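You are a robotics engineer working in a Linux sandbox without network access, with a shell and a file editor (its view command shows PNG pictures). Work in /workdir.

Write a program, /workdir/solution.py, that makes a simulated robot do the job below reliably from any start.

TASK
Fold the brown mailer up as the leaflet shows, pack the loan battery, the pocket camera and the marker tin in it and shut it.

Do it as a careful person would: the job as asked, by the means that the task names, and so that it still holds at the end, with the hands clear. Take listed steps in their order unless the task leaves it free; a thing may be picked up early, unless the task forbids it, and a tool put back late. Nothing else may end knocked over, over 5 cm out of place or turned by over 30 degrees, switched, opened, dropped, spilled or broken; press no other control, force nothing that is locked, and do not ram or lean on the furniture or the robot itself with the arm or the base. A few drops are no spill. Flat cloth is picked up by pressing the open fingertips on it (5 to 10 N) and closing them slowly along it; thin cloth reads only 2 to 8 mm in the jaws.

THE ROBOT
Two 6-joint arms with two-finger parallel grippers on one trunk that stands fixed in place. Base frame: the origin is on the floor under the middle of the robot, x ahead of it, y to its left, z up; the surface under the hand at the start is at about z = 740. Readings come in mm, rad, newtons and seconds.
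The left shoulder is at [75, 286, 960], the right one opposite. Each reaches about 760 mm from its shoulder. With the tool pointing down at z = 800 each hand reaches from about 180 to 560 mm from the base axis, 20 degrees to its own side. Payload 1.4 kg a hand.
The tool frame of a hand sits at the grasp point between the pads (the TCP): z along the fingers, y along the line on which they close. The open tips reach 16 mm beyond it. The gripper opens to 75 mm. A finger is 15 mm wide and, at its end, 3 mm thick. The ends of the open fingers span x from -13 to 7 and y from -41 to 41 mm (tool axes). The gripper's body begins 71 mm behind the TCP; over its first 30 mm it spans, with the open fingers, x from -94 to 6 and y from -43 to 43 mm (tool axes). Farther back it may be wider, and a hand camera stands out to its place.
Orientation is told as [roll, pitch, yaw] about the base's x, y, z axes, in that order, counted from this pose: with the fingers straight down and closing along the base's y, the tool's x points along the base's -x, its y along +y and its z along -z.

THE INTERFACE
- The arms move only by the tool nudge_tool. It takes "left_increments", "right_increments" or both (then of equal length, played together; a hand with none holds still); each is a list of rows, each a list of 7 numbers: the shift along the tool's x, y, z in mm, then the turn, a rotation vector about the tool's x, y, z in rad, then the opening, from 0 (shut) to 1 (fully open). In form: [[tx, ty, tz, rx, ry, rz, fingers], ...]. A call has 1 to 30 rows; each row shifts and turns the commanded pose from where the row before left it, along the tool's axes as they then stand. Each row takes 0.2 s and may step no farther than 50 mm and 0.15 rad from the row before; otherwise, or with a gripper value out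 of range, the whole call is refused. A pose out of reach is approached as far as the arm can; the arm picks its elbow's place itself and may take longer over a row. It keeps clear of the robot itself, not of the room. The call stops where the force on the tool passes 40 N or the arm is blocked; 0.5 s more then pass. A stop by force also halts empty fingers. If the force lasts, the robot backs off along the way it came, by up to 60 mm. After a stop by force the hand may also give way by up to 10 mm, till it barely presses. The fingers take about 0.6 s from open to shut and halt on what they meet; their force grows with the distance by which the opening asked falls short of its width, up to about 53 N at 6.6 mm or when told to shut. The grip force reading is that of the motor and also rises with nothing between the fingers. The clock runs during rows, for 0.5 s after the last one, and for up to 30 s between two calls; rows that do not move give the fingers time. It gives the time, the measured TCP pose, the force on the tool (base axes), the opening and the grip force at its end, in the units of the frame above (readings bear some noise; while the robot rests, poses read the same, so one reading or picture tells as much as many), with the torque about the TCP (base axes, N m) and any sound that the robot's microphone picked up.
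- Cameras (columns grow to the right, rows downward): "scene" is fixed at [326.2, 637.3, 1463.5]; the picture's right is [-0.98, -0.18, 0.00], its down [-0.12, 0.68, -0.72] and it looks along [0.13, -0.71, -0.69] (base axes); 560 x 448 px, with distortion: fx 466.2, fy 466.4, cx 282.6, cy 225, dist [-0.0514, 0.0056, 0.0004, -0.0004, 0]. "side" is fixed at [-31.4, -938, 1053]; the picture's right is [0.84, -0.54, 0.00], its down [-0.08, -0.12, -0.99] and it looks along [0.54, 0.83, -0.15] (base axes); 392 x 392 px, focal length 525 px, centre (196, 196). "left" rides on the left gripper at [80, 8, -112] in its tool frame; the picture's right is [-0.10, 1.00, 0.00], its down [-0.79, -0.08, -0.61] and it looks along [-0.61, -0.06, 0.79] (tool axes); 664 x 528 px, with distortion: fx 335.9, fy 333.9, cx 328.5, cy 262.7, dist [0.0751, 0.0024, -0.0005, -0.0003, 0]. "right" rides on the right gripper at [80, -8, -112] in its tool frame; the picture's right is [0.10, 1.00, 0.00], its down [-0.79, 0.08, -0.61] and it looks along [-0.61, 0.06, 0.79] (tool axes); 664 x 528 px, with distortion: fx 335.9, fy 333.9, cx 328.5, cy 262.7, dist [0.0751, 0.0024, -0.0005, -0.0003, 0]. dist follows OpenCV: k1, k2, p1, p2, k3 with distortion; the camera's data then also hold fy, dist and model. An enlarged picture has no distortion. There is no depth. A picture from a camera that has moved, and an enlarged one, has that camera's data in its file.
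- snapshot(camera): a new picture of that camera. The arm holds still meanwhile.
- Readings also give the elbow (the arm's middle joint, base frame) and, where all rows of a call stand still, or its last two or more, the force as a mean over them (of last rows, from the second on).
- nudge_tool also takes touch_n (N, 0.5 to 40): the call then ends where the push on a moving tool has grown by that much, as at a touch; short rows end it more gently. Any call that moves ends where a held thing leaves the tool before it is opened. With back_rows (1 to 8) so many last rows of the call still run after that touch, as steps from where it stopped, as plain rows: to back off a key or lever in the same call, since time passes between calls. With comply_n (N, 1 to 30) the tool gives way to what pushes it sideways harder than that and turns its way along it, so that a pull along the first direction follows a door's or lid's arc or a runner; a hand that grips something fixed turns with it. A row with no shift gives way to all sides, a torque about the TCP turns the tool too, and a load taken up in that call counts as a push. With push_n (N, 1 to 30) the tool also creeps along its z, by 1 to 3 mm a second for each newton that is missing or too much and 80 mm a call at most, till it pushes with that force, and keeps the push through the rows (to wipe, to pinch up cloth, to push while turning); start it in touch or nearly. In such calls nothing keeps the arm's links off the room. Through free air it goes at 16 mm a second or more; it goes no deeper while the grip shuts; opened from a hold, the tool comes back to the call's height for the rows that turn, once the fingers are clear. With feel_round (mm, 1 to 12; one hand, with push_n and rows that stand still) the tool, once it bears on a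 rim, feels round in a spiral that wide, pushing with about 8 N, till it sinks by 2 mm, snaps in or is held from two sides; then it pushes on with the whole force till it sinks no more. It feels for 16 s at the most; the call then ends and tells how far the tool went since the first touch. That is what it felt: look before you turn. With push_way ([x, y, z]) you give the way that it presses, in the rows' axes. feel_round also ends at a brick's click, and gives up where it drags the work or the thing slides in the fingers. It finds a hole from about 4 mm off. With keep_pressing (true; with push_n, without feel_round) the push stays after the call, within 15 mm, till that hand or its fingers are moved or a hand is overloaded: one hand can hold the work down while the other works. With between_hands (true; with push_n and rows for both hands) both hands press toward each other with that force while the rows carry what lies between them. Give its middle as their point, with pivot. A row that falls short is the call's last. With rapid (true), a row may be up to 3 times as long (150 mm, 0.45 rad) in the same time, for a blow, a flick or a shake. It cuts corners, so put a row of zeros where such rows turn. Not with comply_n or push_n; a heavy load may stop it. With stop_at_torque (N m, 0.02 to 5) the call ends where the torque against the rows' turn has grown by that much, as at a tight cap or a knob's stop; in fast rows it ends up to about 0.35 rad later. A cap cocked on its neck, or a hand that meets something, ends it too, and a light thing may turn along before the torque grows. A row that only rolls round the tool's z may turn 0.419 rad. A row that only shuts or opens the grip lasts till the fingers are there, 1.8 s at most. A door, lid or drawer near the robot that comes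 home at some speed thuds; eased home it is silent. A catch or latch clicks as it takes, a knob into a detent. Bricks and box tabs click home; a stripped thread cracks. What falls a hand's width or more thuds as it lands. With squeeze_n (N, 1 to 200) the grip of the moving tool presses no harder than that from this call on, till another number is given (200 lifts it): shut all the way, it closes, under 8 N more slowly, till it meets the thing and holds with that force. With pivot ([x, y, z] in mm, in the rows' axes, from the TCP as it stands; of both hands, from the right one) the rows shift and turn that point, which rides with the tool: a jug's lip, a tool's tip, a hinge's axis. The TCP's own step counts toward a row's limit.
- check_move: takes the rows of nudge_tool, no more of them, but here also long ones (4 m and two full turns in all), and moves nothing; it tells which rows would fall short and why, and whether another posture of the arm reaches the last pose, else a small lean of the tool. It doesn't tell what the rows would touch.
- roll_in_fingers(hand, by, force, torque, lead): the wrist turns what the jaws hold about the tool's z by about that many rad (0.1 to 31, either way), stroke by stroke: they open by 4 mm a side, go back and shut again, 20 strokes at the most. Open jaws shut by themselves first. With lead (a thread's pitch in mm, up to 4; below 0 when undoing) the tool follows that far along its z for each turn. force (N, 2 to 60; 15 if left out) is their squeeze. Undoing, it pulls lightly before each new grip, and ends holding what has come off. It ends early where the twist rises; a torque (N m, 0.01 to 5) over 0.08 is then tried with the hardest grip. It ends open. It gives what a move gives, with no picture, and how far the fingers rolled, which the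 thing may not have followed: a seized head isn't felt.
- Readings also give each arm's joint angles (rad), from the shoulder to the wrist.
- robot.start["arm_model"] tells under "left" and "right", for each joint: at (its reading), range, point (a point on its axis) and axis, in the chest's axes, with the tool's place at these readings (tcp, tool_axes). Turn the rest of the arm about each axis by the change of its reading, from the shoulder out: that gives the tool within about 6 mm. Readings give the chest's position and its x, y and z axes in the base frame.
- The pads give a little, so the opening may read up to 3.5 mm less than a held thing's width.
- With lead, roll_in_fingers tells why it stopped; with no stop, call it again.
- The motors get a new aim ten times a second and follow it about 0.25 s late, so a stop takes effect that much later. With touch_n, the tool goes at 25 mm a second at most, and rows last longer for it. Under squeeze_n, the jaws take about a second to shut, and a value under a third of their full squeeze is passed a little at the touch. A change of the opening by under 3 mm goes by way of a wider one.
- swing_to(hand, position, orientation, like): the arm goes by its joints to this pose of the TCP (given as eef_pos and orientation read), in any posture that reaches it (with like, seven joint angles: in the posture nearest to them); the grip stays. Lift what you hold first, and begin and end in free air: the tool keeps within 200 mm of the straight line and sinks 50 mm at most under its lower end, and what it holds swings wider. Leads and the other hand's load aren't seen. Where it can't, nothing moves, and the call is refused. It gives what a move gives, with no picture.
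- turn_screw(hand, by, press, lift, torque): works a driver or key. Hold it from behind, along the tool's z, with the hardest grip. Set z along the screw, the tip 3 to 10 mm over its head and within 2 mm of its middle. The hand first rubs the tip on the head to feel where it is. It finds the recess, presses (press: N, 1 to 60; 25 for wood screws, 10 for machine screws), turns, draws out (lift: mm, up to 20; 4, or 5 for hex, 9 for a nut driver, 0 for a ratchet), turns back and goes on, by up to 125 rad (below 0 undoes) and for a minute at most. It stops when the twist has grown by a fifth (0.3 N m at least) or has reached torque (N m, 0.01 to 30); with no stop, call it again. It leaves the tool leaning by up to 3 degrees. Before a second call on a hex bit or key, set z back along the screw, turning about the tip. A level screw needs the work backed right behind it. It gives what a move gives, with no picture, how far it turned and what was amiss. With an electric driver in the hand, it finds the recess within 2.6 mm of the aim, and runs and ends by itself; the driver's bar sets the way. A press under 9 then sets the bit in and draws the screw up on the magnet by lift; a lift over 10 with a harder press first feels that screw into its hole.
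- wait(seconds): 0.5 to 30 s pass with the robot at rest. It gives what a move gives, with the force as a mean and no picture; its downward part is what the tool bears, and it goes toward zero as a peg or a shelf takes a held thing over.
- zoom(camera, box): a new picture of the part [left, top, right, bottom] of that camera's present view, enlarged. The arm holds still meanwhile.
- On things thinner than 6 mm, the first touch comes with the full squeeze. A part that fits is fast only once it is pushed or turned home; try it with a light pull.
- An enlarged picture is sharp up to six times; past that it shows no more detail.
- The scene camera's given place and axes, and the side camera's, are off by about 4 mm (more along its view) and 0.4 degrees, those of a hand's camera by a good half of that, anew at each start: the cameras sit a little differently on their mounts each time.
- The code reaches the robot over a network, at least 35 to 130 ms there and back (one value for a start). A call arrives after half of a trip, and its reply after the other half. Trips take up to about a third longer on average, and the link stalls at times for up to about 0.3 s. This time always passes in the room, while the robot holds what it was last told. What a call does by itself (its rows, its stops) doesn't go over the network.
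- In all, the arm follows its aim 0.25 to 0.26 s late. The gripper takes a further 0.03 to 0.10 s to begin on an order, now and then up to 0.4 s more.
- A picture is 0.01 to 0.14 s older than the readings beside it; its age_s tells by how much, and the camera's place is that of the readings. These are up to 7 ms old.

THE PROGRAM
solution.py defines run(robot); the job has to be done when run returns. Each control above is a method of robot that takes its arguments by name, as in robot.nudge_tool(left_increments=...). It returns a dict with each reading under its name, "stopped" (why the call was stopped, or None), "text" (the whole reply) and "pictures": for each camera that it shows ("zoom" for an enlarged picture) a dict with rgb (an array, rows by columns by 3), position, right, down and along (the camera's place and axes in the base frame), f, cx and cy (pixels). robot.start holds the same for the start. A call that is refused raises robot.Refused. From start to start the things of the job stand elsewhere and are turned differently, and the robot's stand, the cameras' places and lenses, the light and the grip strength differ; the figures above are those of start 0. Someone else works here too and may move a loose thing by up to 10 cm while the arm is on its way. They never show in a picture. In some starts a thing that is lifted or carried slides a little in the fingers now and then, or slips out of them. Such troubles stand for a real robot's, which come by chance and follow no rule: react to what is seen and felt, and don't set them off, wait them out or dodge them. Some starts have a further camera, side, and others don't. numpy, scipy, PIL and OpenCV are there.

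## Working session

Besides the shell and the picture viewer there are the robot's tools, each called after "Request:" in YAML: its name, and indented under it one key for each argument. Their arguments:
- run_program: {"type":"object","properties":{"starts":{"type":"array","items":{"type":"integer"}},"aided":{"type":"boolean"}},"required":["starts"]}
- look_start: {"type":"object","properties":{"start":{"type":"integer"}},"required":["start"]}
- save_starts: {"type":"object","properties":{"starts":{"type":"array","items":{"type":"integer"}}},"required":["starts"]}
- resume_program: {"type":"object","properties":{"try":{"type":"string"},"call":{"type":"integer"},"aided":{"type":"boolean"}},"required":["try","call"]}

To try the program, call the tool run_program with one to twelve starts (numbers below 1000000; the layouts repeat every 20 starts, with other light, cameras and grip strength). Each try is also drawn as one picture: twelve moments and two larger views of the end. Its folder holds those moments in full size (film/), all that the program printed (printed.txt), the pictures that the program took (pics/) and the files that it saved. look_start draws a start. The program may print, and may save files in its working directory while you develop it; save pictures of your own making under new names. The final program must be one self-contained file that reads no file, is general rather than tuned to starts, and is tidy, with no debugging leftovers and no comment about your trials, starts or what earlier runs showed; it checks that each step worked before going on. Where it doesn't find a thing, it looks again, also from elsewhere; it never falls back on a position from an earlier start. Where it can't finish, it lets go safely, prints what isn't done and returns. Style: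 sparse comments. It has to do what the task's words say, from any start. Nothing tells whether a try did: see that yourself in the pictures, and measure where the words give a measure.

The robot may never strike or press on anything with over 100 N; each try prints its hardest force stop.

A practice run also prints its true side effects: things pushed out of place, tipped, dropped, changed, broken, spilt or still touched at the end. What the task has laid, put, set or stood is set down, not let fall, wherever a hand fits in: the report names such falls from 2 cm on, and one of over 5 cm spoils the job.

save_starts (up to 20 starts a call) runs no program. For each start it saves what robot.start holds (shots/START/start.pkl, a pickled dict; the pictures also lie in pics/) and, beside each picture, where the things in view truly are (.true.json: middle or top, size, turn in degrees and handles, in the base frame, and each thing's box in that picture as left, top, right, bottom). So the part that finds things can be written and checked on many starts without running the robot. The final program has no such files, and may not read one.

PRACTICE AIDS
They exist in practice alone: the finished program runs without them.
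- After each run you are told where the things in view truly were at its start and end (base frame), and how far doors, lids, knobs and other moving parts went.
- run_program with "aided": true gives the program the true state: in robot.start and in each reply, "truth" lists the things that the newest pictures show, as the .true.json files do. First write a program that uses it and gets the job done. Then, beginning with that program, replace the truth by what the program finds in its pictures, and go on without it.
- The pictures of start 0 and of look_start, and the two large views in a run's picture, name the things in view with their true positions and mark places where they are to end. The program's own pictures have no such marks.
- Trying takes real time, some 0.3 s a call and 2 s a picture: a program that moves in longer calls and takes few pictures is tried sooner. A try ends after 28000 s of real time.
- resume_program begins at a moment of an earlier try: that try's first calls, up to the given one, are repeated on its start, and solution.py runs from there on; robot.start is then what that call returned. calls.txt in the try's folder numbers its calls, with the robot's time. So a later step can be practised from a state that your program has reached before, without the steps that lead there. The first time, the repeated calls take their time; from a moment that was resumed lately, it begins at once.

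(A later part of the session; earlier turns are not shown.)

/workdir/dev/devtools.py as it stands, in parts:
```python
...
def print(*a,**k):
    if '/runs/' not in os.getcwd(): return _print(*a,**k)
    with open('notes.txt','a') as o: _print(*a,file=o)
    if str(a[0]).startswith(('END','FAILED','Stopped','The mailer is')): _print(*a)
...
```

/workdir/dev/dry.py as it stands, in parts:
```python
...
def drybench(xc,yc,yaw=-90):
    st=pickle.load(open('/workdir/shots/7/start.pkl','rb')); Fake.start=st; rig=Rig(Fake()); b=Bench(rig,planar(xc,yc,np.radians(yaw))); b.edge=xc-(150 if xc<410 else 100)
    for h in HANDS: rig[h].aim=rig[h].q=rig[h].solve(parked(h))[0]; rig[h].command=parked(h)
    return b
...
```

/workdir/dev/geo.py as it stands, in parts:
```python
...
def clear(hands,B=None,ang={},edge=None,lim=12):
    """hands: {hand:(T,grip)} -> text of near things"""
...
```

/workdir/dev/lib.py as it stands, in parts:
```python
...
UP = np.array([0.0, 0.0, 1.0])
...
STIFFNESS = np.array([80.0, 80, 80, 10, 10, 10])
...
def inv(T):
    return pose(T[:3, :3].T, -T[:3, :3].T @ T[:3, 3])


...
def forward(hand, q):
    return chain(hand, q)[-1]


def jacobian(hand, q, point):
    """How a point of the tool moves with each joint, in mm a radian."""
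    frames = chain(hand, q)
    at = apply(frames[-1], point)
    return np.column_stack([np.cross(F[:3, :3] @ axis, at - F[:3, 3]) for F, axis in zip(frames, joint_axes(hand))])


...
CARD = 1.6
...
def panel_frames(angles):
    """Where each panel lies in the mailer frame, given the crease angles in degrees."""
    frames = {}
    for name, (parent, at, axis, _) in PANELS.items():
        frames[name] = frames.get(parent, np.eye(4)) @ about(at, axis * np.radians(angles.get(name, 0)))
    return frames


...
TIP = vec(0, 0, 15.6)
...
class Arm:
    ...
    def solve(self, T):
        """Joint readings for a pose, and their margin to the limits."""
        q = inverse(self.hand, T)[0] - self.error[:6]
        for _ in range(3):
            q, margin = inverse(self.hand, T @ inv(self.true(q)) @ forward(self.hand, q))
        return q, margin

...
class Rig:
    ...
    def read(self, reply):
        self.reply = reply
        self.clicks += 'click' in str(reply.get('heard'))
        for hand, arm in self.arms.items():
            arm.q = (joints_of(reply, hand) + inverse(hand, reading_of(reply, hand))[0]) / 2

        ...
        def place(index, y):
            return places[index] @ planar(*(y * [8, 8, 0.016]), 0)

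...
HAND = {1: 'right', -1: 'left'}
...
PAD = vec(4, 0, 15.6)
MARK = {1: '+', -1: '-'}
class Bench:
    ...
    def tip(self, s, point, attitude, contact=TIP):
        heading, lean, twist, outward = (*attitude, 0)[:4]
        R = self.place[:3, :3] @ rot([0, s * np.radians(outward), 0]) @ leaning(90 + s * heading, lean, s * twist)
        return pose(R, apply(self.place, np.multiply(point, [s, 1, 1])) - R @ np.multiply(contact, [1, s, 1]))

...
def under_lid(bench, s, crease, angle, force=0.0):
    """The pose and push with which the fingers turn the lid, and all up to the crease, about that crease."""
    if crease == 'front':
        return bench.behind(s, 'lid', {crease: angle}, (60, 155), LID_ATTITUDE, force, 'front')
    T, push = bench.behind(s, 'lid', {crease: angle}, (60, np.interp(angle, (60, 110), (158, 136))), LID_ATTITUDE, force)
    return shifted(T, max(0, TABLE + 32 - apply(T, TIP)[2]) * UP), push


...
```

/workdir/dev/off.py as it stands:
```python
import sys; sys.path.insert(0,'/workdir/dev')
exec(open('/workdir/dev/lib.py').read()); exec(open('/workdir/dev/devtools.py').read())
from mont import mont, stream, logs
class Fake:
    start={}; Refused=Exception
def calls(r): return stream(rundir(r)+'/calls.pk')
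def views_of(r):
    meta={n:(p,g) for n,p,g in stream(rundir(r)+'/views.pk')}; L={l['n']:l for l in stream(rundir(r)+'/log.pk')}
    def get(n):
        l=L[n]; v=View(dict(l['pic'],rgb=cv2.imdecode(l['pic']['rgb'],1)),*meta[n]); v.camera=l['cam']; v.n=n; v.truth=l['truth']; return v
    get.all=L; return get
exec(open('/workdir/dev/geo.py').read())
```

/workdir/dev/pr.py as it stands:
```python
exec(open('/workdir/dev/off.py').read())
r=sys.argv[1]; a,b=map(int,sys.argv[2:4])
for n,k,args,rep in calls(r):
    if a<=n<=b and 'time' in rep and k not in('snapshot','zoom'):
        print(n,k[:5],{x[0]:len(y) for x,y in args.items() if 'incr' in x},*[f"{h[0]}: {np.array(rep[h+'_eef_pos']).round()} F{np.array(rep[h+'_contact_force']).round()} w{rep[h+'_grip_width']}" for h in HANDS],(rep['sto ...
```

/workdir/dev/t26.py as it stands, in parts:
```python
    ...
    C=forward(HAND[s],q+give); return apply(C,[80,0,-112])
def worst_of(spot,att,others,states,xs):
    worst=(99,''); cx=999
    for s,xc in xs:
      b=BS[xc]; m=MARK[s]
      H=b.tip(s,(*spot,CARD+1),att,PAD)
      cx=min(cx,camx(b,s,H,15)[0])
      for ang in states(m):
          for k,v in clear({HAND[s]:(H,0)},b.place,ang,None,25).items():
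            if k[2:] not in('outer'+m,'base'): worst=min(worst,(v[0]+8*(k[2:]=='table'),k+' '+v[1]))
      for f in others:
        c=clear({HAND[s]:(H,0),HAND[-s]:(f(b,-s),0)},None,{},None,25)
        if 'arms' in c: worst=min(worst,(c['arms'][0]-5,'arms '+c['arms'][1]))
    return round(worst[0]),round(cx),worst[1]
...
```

View /workdir/pics/m.png

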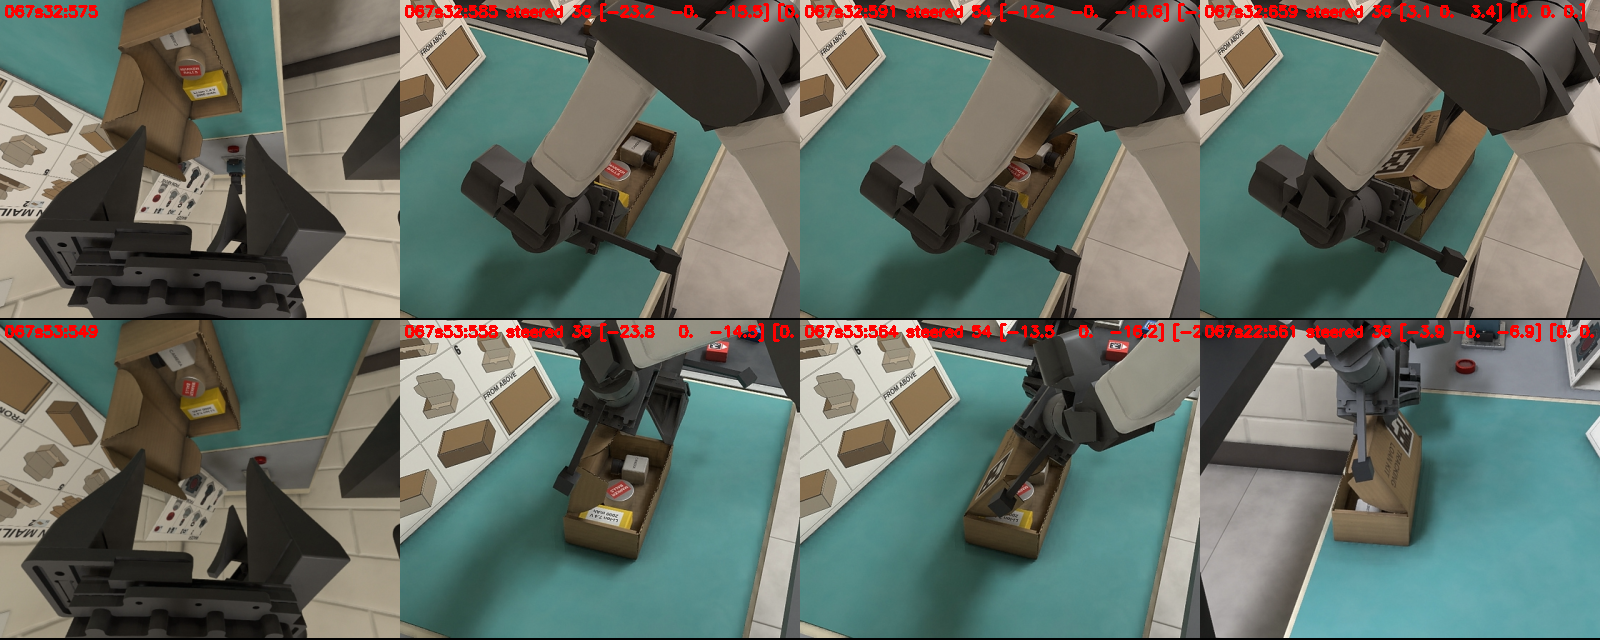

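```bash
cd /workdir/dev; python3 pr.py 67s32 577 594 | cut -c1-125; python3 pr.py 67s53 554 565 | cut -c1-125;  python3 pr.py 67s22 557 566 | cut -c1-125; for s in 22 26 37 38 51 59 32 53; do grep -h " table " ../runs/067_start$s/notes.txt | awk '{printf "%s ", $6}'; done; python3 mont.py 67s53:558 67s53:566 2 1500
```

```text
577 nudge {'l': 14} l: [364. 102. 831.] F[-0.  0.  1.] w5.3 r: [ 349. -114.  938.] F[ 0.  1. -0.] w74.8 
578 nudge {'l': 2} l: [365. 102. 813.] F[-0. -1.  1.] w0.3 r: [ 349. -114.  938.] F[ 1. -0.  0.] w74.8 
579 nudge {'l': 2} l: [364. 104. 806.] F[ 0. -2.  5.] w0.3 r: [ 349. -114.  938.] F[-0.  1. -1.] w74.8 
580 nudge {'r': 12} l: [364. 104. 806.] F[-0. -1.  6.] w0.3 r: [491.  12. 964.] F[4. 1. 2.] w50.3 
581 wait {} l: [364. 104. 806.] F[ 1. -0.  6.] w0.3 r: [491.  12. 963.] F[ 1.  1. -0.] w50.3 
582 nudge {'r': 2} l: [364. 104. 806.] F[-0. -1.  6.] w0.3 r: [491.  13. 940.] F[0. 1. 0.] w50.3 
583 nudge {'r': 12} l: [364. 104. 806.] F[0. 0. 7.] w0.3 r: [432.  14. 881.] F[ 2. -0.  4.] w44.6 
584 nudge {'r': 2} l: [364. 104. 806.] F[1. 0. 7.] w0.3 r: [430.  14. 880.] F[ 1. -0.  4.] w44.7 
586 nudge {'r': 8} l: [364. 105. 806.] F[0. 0. 7.] w0.3 r: [417.  15. 874.] F[ 1. -4.  7.] w44.7 
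588 nudge {'r': 6} l: [364. 104. 806.] F[1. 1. 7.] w0.3 r: [408.  16. 868.] F[-2. -7. 11.] w44.3 
590 nudge {'r': 3} l: [365. 105. 806.] F[0. 1. 8.] w0.3 r: [399.  17. 862.] F[-4. -7. 10.] w44.3 
592 nudge {'r': 1} l: [365. 105. 806.] F[1. 1. 7.] w0.3 r: [399.  17. 862.] F[-2. -5. 10.] w44.3 
594 nudge {'r': 1} l: [364. 105. 806.] F[-0.  1.  6.] w0.3 r: [399.  18. 862.] F[-3. -5.  9.] w44.3 
554 nudge {'l': 11} l: [475.  -5. 953.] F[ 3. -0.  1.] w50.3 r: [ 373. -108.  800.] F[-1. -0.  8.] w0.0 
555 nudge {'l': 2} l: [471.  -5. 932.] F[ 2. -0.  2.] w50.0 r: [ 373. -108.  800.] F[-1.  0.  8.] w0.0 
556 nudge {'l': 11} l: [432.  -4. 878.] F[2. 0. 6.] w32.4 r: [ 374. -108.  800.] F[-1.  1.  6.] w0.0 
557 nudge {'l': 2} l: [428.  -5. 875.] F[2. 3. 7.] w32.1 r: [ 374. -108.  800.] F[-1. -1.  8.] w0.0 
559 nudge {'l': 8} l: [415.  -5. 866.] F[-0.  2.  8.] w32.8 r: [ 374. -108.  800.] F[ 1. -1.  7.] w0.0 
561 nudge {'l': 6} l: [408.  -6. 857.] F[-4.  5. 13.] w32.6 r: [ 374. -108.  800.] F[-1. -1.  9.] w0.0 
563 nudge {'l': 3} l: [400.  -7. 849.] F[-3.  3. 12.] w32.9 r: [ 374. -108.  800.] F[-0. -0.  9.] w0.0 
565 nudge {'l': 1} l: [400.  -7. 849.] F[-5.  6. 12.] w32.9 r: [ 374. -108.  800.] F[ 0. -0.  9.] w0.0 
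557 nudge {'r': 12} l: [362. 102. 804.] F[-0.  1.  7.] w0.0 r: [485.   9. 960.] F[ 1. -0.  0.] w49.7 
558 nudge {'r': 2} l: [362. 102. 804.] F[ 0. -0.  8.] w0.0 r: [486.   9. 936.] F[1. 0. 1.] w49.7 
559 nudge {'r': 11} l: [362. 102. 804.] F[-1. -1.  7.] w0.0 r: [411.  10. 874.] F[1. 0. 2.] w31.1 
560 nudge {'r': 2} l: [362. 102. 804.] F[ 1. -0.  8.] w0.0 r: [409.   9. 869.] F[-0.  0.  3.] w30.9 
562 nudge {'r': 4} l: [362. 102. 804.] F[-0.  0.  7.] w0.0 r: [399.   9. 855.] F[-1. -0.  3.] w30.8 
564 nudge {'r': 3} l: [362. 102. 804.] F[ 1. -0.  7.] w0.0 r: [392.   9. 846.] F[-1.  1.  3.] w30.8 
566 nudge {'r': 3} l: [362. 102. 804.] F[-0.  1.  8.] w0.0 r: [388.   9. 836.] F[-1. -0.  2.] w30.8 
-1 1 1 1 1 1 -1 1 2
```

View /workdir/pics/m.png

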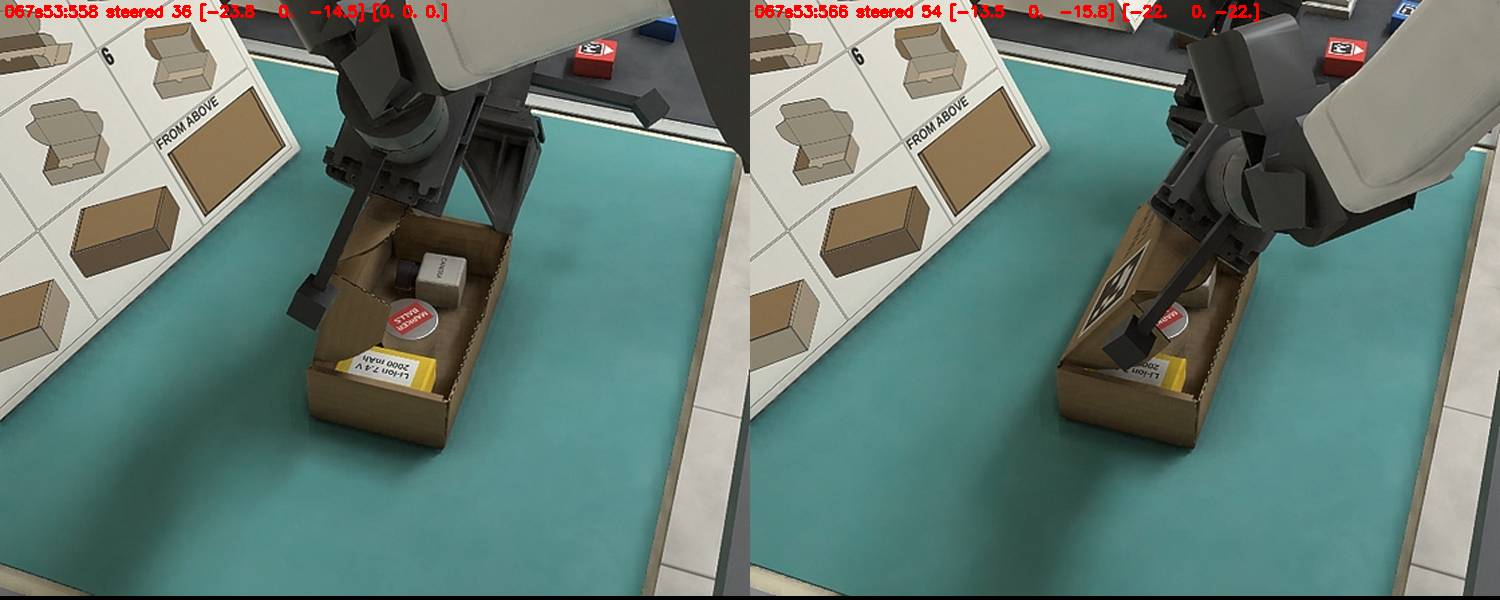

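```bash
cd /workdir/dev; cat > t30.py <<'E'
src=open('t26.py').read()
exec(src[:src.index('def worst_of')])
def shelf(b,s,H,force=15):
    arm=b.rig[HAND[s]]; q=arm.solve(H)[0]
    C=forward(HAND[s],q+(-force*UP)@jacobian(HAND[s],q,TIP)/1000/STIFFNESS)
    d,k=clear({HAND[s]:(C,0)},None,{},None,999)[HAND[s][0]+':shelf']; return round(d),str(k)
BS={x:drybench(x,20) for x in (338,345,405)}
for xc in (338,345):
  b=BS[xc]; print(xc,[(sp,att,shelf(b,1,b.tip(1,(*sp,2.6),att,PAD))) for sp,att in (((135,0),(55,42,-45)),((-10,-71),(55,30,45)),((-10,-71),(55,34,30)))])
def fr(b,s,a): return under_lid(b,s,'front',a)[0]
def w2(spot,att):
    worst=(99,''); cx=(999,)
    for s,xc in ((1,345),(-1,345),(1,405)):
        b=BS[xc]; H=b.tip(s,(*spot,CARD+1),att,PAD); cx=min(cx,shelf(b,s,H))
        for a in (18,50,78):
            P=b.place@inv(panel_frames({'front':a})['front'])
            for k,v in clear({HAND[s]:(H,0)},P,{'front':a,'top'+MARK[s]:25},None,25).items():
                if k[2:] not in('front','shelf'): worst=min(worst,(v[0]+8*(k[2:]=='table'),k+' '+v[1]+str(a)))
            c=clear({HAND[s]:(H,0),HAND[-s]:(fr(b,-s,a),0)},None,{},None,25)
            if 'arms' in c: worst=min(worst,(c['arms'][0]-5,'arms '+c['arms'][1]))
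    return round(worst[0]),cx,worst[1]
res=[(w2((-10,-71),(h,l,t)),(h,l,t)) for h in (55,62,70,78) for l in (26,30,36,44) for t in (15,25,35,45)]
for r in sorted(res,key=lambda r:-min(r[0][0],10)*4-r[0][1][0])[:8]: print(r)
E
python3 t30.py
```

```text
338 [((135, 0), (55, 42, -45), (0, 'cam')), ((-10, -71), (55, 30, 45), (0, 'body')), ((-10, -71), (55, 34, 30), (2, 'cam'))]
345 [((135, 0), (55, 42, -45), (0, 'cam')), ((-10, -71), (55, 30, 45), (0, 'body')), ((-10, -71), (55, 34, 30), (8, 'body'))]
((13, (19, 'body'), 'l:base body78'), (62, 26, 25))
((9, (20, 'body'), 'r:base body78'), (70, 30, 15))
((17, (15, 'body'), 'r:base tip18'), (55, 26, 35))
((10, (14, 'body'), 'l:base body78'), (70, 30, 25))
((11, (14, 'body'), 'l:base body78'), (70, 36, 15))
((15, (13, 'body'), 'l:base body78'), (62, 30, 25))
((7, (25, 'body'), 'r:base body78'), (70, 26, 15))
((14, (11, 'cam'), 'l:back body78'), (55, 26, 25))
```

```bash
cd /workdir/dev; ls; wc -l [a-k]_*.py; cat g_bench.py
```

```text
__pycache__
a_kin.py
ang.py
att.py
b_model.py
build.py
c1.py
c2.py
c2b.py
c3.py
c4.py
c5.py
c_vision.py
d_rig.py
devtools.py
dry.py
e1.py
e_setup.py
ed1.py
f_track.py
fit_004_start1.pkl
fit_004_start16.pkl
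g_bench.py
geo.py
h_items.py
i_fold.py
it1.py
it2.py
j_shut.py
k_job.py
kin0.py
lag.py
lag2.py
lag3.py
lag4.py
lag5.py
lib.py
low.npy
mont.py
nn.py
off.py
old
ov.py
p10.py
p11.py
p12.py
p13.py
p14.py
p15.py
p16.py
p2.py
p3.py
p4.py
p5.py
p6.py
p7.py
p8.py
p9.py
pr.py
q.py
rho.py
rig0.py
s1.py
s2.py
s3.py
s4.py
sets.pkl
t1.py
t10.py
t11.py
t12.py
t13.py
t14.py
t15.py
t16.py
t17.py
t18.py
t19.py
t2.py
t20.py
t21.py
t22.py
t23.py
t24.py
t25.py
t26.py
t27.py
t28.py
t29.py
t3.py
t30.py
t4.py
t5.py
t6.py
t7.py
t8.py
t9.py
tr.py
x1.py
x10.py
x11.py
x12.py
x2.py
x3.py
x4.py
x5.py
x6.py
x7.py
x8.py
x9.py
   154 a_kin.py
    77 b_model.py
   167 c_vision.py
   252 d_rig.py
    80 e_setup.py
   186 f_track.py
   249 g_bench.py
   454 h_items.py
   362 i_fold.py
   169 j_shut.py
   193 k_job.py
  2343 total


# ---------------------------------------------------------------- working at the mailer
# Side s is +1 for the right hand, which works at +u, and -1 for the left. Moves are written for the right hand
# and mirrored for the left. An attitude is (heading, lean, twist) in degrees; heading 0 points along v, 90 along -u.

HAND = {1: 'right', -1: 'left'}


def way(angle):
    return vec(np.cos(np.radians(angle)), np.sin(np.radians(angle)))


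def shut_fingers():
    """Points on the outside of the shut fingers, in the tool frame."""
    z = np.r_[15.6, 14, np.arange(12, -58, -2.0)]
    back = np.interp(-z, [-15.6, -12, 10, 40, 58], [-6, -10, -32, -62, -90])
    half = np.interp(-z, [-15.6, -12, 10, 40, 58], [2.4, 3.8, 7.7, 20, 30])
    return np.vstack([np.column_stack([6 + t * (back - 6), s * half, z]) for t in np.linspace(0, 1, 6) for s in (1, -1)])


FINGERS = shut_fingers()
PAD = vec(4, 0, 15.6)
MARK = {1: '+', -1: '-'}


class Bench:
    def __init__(self, rig, place):
        self.rig, self.place, self.home = rig, place, place
        self.angles = dict.fromkeys(NAMES[1:], 0.0)
        self.locked = []
        self.holds = {}
        self.table, self.views = None, []
        self.things, self.shapes, self.fallen = {}, {}, set()

    def tip(self, s, point, attitude, contact=TIP):
        heading, lean, twist, outward = (*attitude, 0)[:4]
        R = self.place[:3, :3] @ rot([0, s * np.radians(outward), 0]) @ leaning(90 + s * heading, lean, s * twist)
        return pose(R, apply(self.place, np.multiply(point, [s, 1, 1])) - R @ np.multiply(contact, [1, s, 1]))

    def behind(self, s, panel, angles, spot, attitude, force=0.0, fixed='base', face=-1):
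        """The pose and push with which the shut fingers bear on a panel's outer face, their tip behind a spot of it."""
        frames = panel_frames(angles)
        F = self.place @ inv(frames[fixed]) @ frames[panel]
        T = self.tip(s, (0, 0, 0), attitude)
        T = shifted(T, apply(F, [s * spot[0], spot[1], CARD / 2]) - apply(T, TIP))
        points = apply(inv(F) @ T, FINGERS)
        depth = (-face * (points[inside(PANELS[panel][3], points), 2] - CARD / 2)).max() + CARD / 2
        return shifted(T, face * depth * F[:3, 2]), -face * force * F[:3, 2]

    def push(self, s, *force):
        return self.place[:3, :3] @ np.multiply(force, [s, 1, 1])

    def reached(self, s, contact=TIP):
        return apply(inv(self.place) @ self.rig[HAND[s]].pose, np.multiply(contact, [1, s, 1])) * [s, 1, 1]

    def go(self, s, *stops, **pace):
        self.rig.move(HAND[s], *stops, **pace)

    def bring(self, s, T, grip=None, above=30, clear=110):
        """Takes a hand over the top to a pose; it travels at the given height above the table at least."""
        rig, hand = self.rig, HAND[s]
        grip = rig[hand].grip if grip is None else grip
        self.holds.pop(s, None)
        now, over = rig[hand].target, shifted(T, above * UP)
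        up, down = raised(now, clear), raised(over, clear)
        path = rig.line(hand, FREE, up)
        if rig[hand].lost:
            rig.play({hand: path})
            rig.settle(hand)
            path = []
        rig.play({hand: path + rig.sweep(hand, down, grip, up) + [(X, grip, FREE) for X in between(down, over, 25)]})
        rig.settle(hand)
        if above:
            rig.move(hand, T, step=12)

    def shift(self, s, *by, **pace):
        self.holds.pop(s, None)
        self.go(s, FREE, shifted(self.rig[HAND[s]].target, self.push(s, *by)), **pace)

    def hold(self, s, spot, attitude, clear=110, grip=0.0, force=15):
        """Presses the card down with the fingertips."""
        if self.holds.get(s) != spot:
            self.bring(s, self.tip(s, (*spot, CARD + 1.0), attitude, PAD), grip, 15, clear)
            self.holds[s] = spot
        if self.rig[HAND[s]].push[2] != -force:
            self.go(s, -force * UP)
            note('hold', s, self.reached(s, PAD) - [*spot, CARD])

    def pinch(self, s, squeeze=40):
        """Shuts the fingers on card."""
        width = self.rig.grasp(HAND[s], squeeze)
        show(self, 'pinched %.1f' % width)
        if width < 0.5:
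            raise Mishap('the fingers missed the card')

    def watch(self, s, attitude=(62, 36), distance=340):
        """Takes a hand out of the way, to where its camera has the mailer in view."""
        arm = self.rig[HAND[s]]
        R = leaning(s * attitude[0], attitude[1])
        T = pose(R, np.clip(self.place[:3, 3], (370, -60, 0), (450, 60, TABLE)) + [10, 15 * s, 50]
                 - R @ (distance * unit([-0.36, 0, 1]) + arm.mount[:3, 3]))
        if gap(T, arm.target)[0] > 25:
            self.bring(s, T, 1.0, 0, 130)

    def park(self):
        self.holds = {}
        self.rig.play({hand: self.rig.sweep(hand, parked(hand)) for hand in HANDS})
        for hand in HANDS:
            self.rig.settle(hand)

    def let_go(self):
        """Draws both hands back along their fingers, opening them a little first if they pinch."""
        self.holds = {}
        for s, hand in HAND.items():
            arm = self.rig[hand]
            if arm.pose[2, 3] < TABLE + 245:
                grip = min(1.0, self.rig.width(hand) / 75 + 0.15) if self.rig.width(hand) > 0.5 else 0.0
                try:
                    self.go(s, FREE, grip, shifted(arm.target @ pose(p=[0, 0, -55]), 15 * UP), step=12)
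                except Mishap:
                    pass

    def inspect(self, ranges={}):
        """Measures the mailer anew; creases named in ranges may have come to lie anywhere in them."""
        free = [s for s in HAND if s not in self.holds]
        try:
            for s in sorted(free, key=lambda s: self.reached(s)[0]):
                self.watch(s)
        except Mishap:
            self.let_go()
            self.park()
        views = [self.rig.look('scene', apply(self.place, [0, 30, 40]), 230)] + [self.rig.look(HAND[s]) for s in free]
        ranges = {name: ranges[name] for name in ranges if name not in self.locked}
        self.place, self.angles, _ = track(views, self.place, self.angles, ranges, self.locked)
        self.views = views

    def ensure(self, what, done, act, ranges, tries=3, needed=True):
        """Acts till the measured crease angles say that it is done."""
        for _ in range(tries):
            if done(self.angles):
                return
            note('STEP', what)
            try:
                realign(self)
                act()
            except Mishap as mishap:
                print('While trying to ' + what + ':', mishap)
                self.let_go()
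            self.inspect(ranges)
        if needed and not done(self.angles):
            raise Unfinished('could not ' + what)


def between(A, B, step):
    n = int(np.ceil(gap(A, B)[0] / step))
    return [blend(A, B, (i + 1) / n) for i in range(n)]


def heading_to(hand, p):
    return np.degrees(np.arctan2(p[1] - 300 * SIDE[hand], p[0] - 60))


def distance_to(hand, p):
    return np.hypot(p[0] - 60, p[1] - 300 * SIDE[hand])


# ---------------------------------------------------------------- sliding the blank

DRAG_SPOTS = [vec(s * u, v, CARD) for s in (1, -1) for u, v in ((178, 0), (122, 0), (60, -77), (115, -72), (115, 75), (105, 165), (50, 222))]


def on_the_way(start, goal, t):
    """The blank's pose part of the way to a goal, turning about its middle."""
    a, b = apply(start, BLANK_MIDDLE), apply(goal, BLANK_MIDDLE)
    yaw = yaw_of(start) + t * wrap(yaw_of(goal) - yaw_of(start))
    return planar(*(a + t * (b - a))[:2], yaw) @ pose(p=-BLANK_MIDDLE)


def drag_lean(hand, p):
    return np.interp(distance_to(hand, p), (240, 330, 455, 575), (-12, 0, 0, 38))


def drag_pose(hand, p):
    R = leaning(heading_to(hand, p), drag_lean(hand, p))
    return pose(R, p - R @ PAD)


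def drag_room(left, right, edge):
    """How much room two pressing fingertips have to spare, in mm."""
    spare = [left[1] - right[1] - 130, np.linalg.norm(left - right) - 220]
    for hand, p in zip(HANDS, (left, right)):
        ahead, aside = way(heading_to(hand, p))
        camera = p[0] - way(drag_lean(hand, p)) @ (106, 155) * ahead - 24 * abs(aside)
        spare += [p[0] - edge - 25, 575 - distance_to(hand, p), distance_to(hand, p) - 235, p[0] - 235, camera - 172]
    return min(spare)


def outward_room(hand, track):
    """Fingers that lean ever farther while they push outward dig in; so far out they may only come nearer."""
    far = distance_to(hand, np.transpose(track))
    return np.where(far - np.minimum.accumulate(far) > 12, 460 - far, np.inf)


def plan_drag(start, goal, edge):
    """The two spots that carry the blank farthest toward the goal, and the share of the way."""
    shares, best = np.linspace(0, 1, 21), (0, 0, None)
    tracks = [[apply(on_the_way(start, goal, t), spot) for t in shares] for spot in DRAG_SPOTS]
    for a, left in zip(DRAG_SPOTS, tracks):
        for b, right in zip(DRAG_SPOTS, tracks):
            room = [drag_room(p, q, edge) for p, q in zip(left, right)]
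            room = np.minimum.accumulate(np.minimum(room, np.minimum(outward_room('left', left), outward_room('right', right))))
            if room[0] > 0:
                last = (room > 0).sum() - 1
                best = max(best, (shares[last], min(room[last], 40) + np.linalg.norm(a - b) / 5, (a, b)), key=lambda x: x[:2])
    return best[2], best[0]


def drag(bench, goal, edge, press=4.5, friction=0.75):
    """Presses two fingertips on the blank and slides it toward the goal; they slip a little, so they aim beyond it."""
    rig, start = bench.rig, bench.place
    goal = on_the_way(start, goal, 1.08)
    spots, share = plan_drag(start, goal, edge)
    if not share:
        raise Unfinished('the blank cannot be reached with both hands')

    def tracks(count):
        return np.array([[apply(on_the_way(start, goal, t), spot) for t in np.linspace(0, share, count)] for spot in spots])
    points = tracks(int(np.linalg.norm(np.diff(tracks(41), axis=1), axis=2).sum(1).max() / 14) + 3)
    steps = np.diff(points, axis=1)
    pushes = steps / np.maximum(np.linalg.norm(steps, axis=2), 2)[..., None] * friction * press - press * UP
    first = {hand: drag_pose(hand, p) for hand, p in zip(HANDS, points[:, 0])}
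    bench.park()
    rig.play({hand: rig.sweep(hand, shifted(first[hand], 70 * UP), 0.0) for hand in HANDS})
    rig.play({hand: rig.line(hand, shifted(first[hand], 15 * UP), first[hand], -press * UP, step=14) for hand in HANDS})
    try:
        for i in range(0, steps.shape[1], 10):
            rig.play({hand: [(drag_pose(hand, p), 0.0, f) for p, f in zip(P[i + 1:i + 11], F[i:i + 10])]
                      for hand, P, F in zip(HANDS, points, pushes)})
            if max(gap(rig[hand].pose, rig[hand].target)[0] for hand in HANDS) > 25:
                break
    finally:
        ends = np.array([apply(rig[hand].pose, PAD) for hand in HANDS])
        done = np.linalg.norm(points - ends[:, None], axis=2).sum(0).argmin() / steps.shape[1]
        bench.place = on_the_way(start, goal, 0.9 * share * done)
        note('drag', spots, share, done, ends - points[:, -1])
    lifted = {hand: shifted(drag_pose(hand, vec(*p[:2], TABLE)), 70 * UP) for hand, p in zip(HANDS, ends)}
    rig.play({hand: rig.line(hand, (shifted(lifted[hand], -66 * UP), FREE), lifted[hand]) for hand in HANDS})
    bench.park()
```

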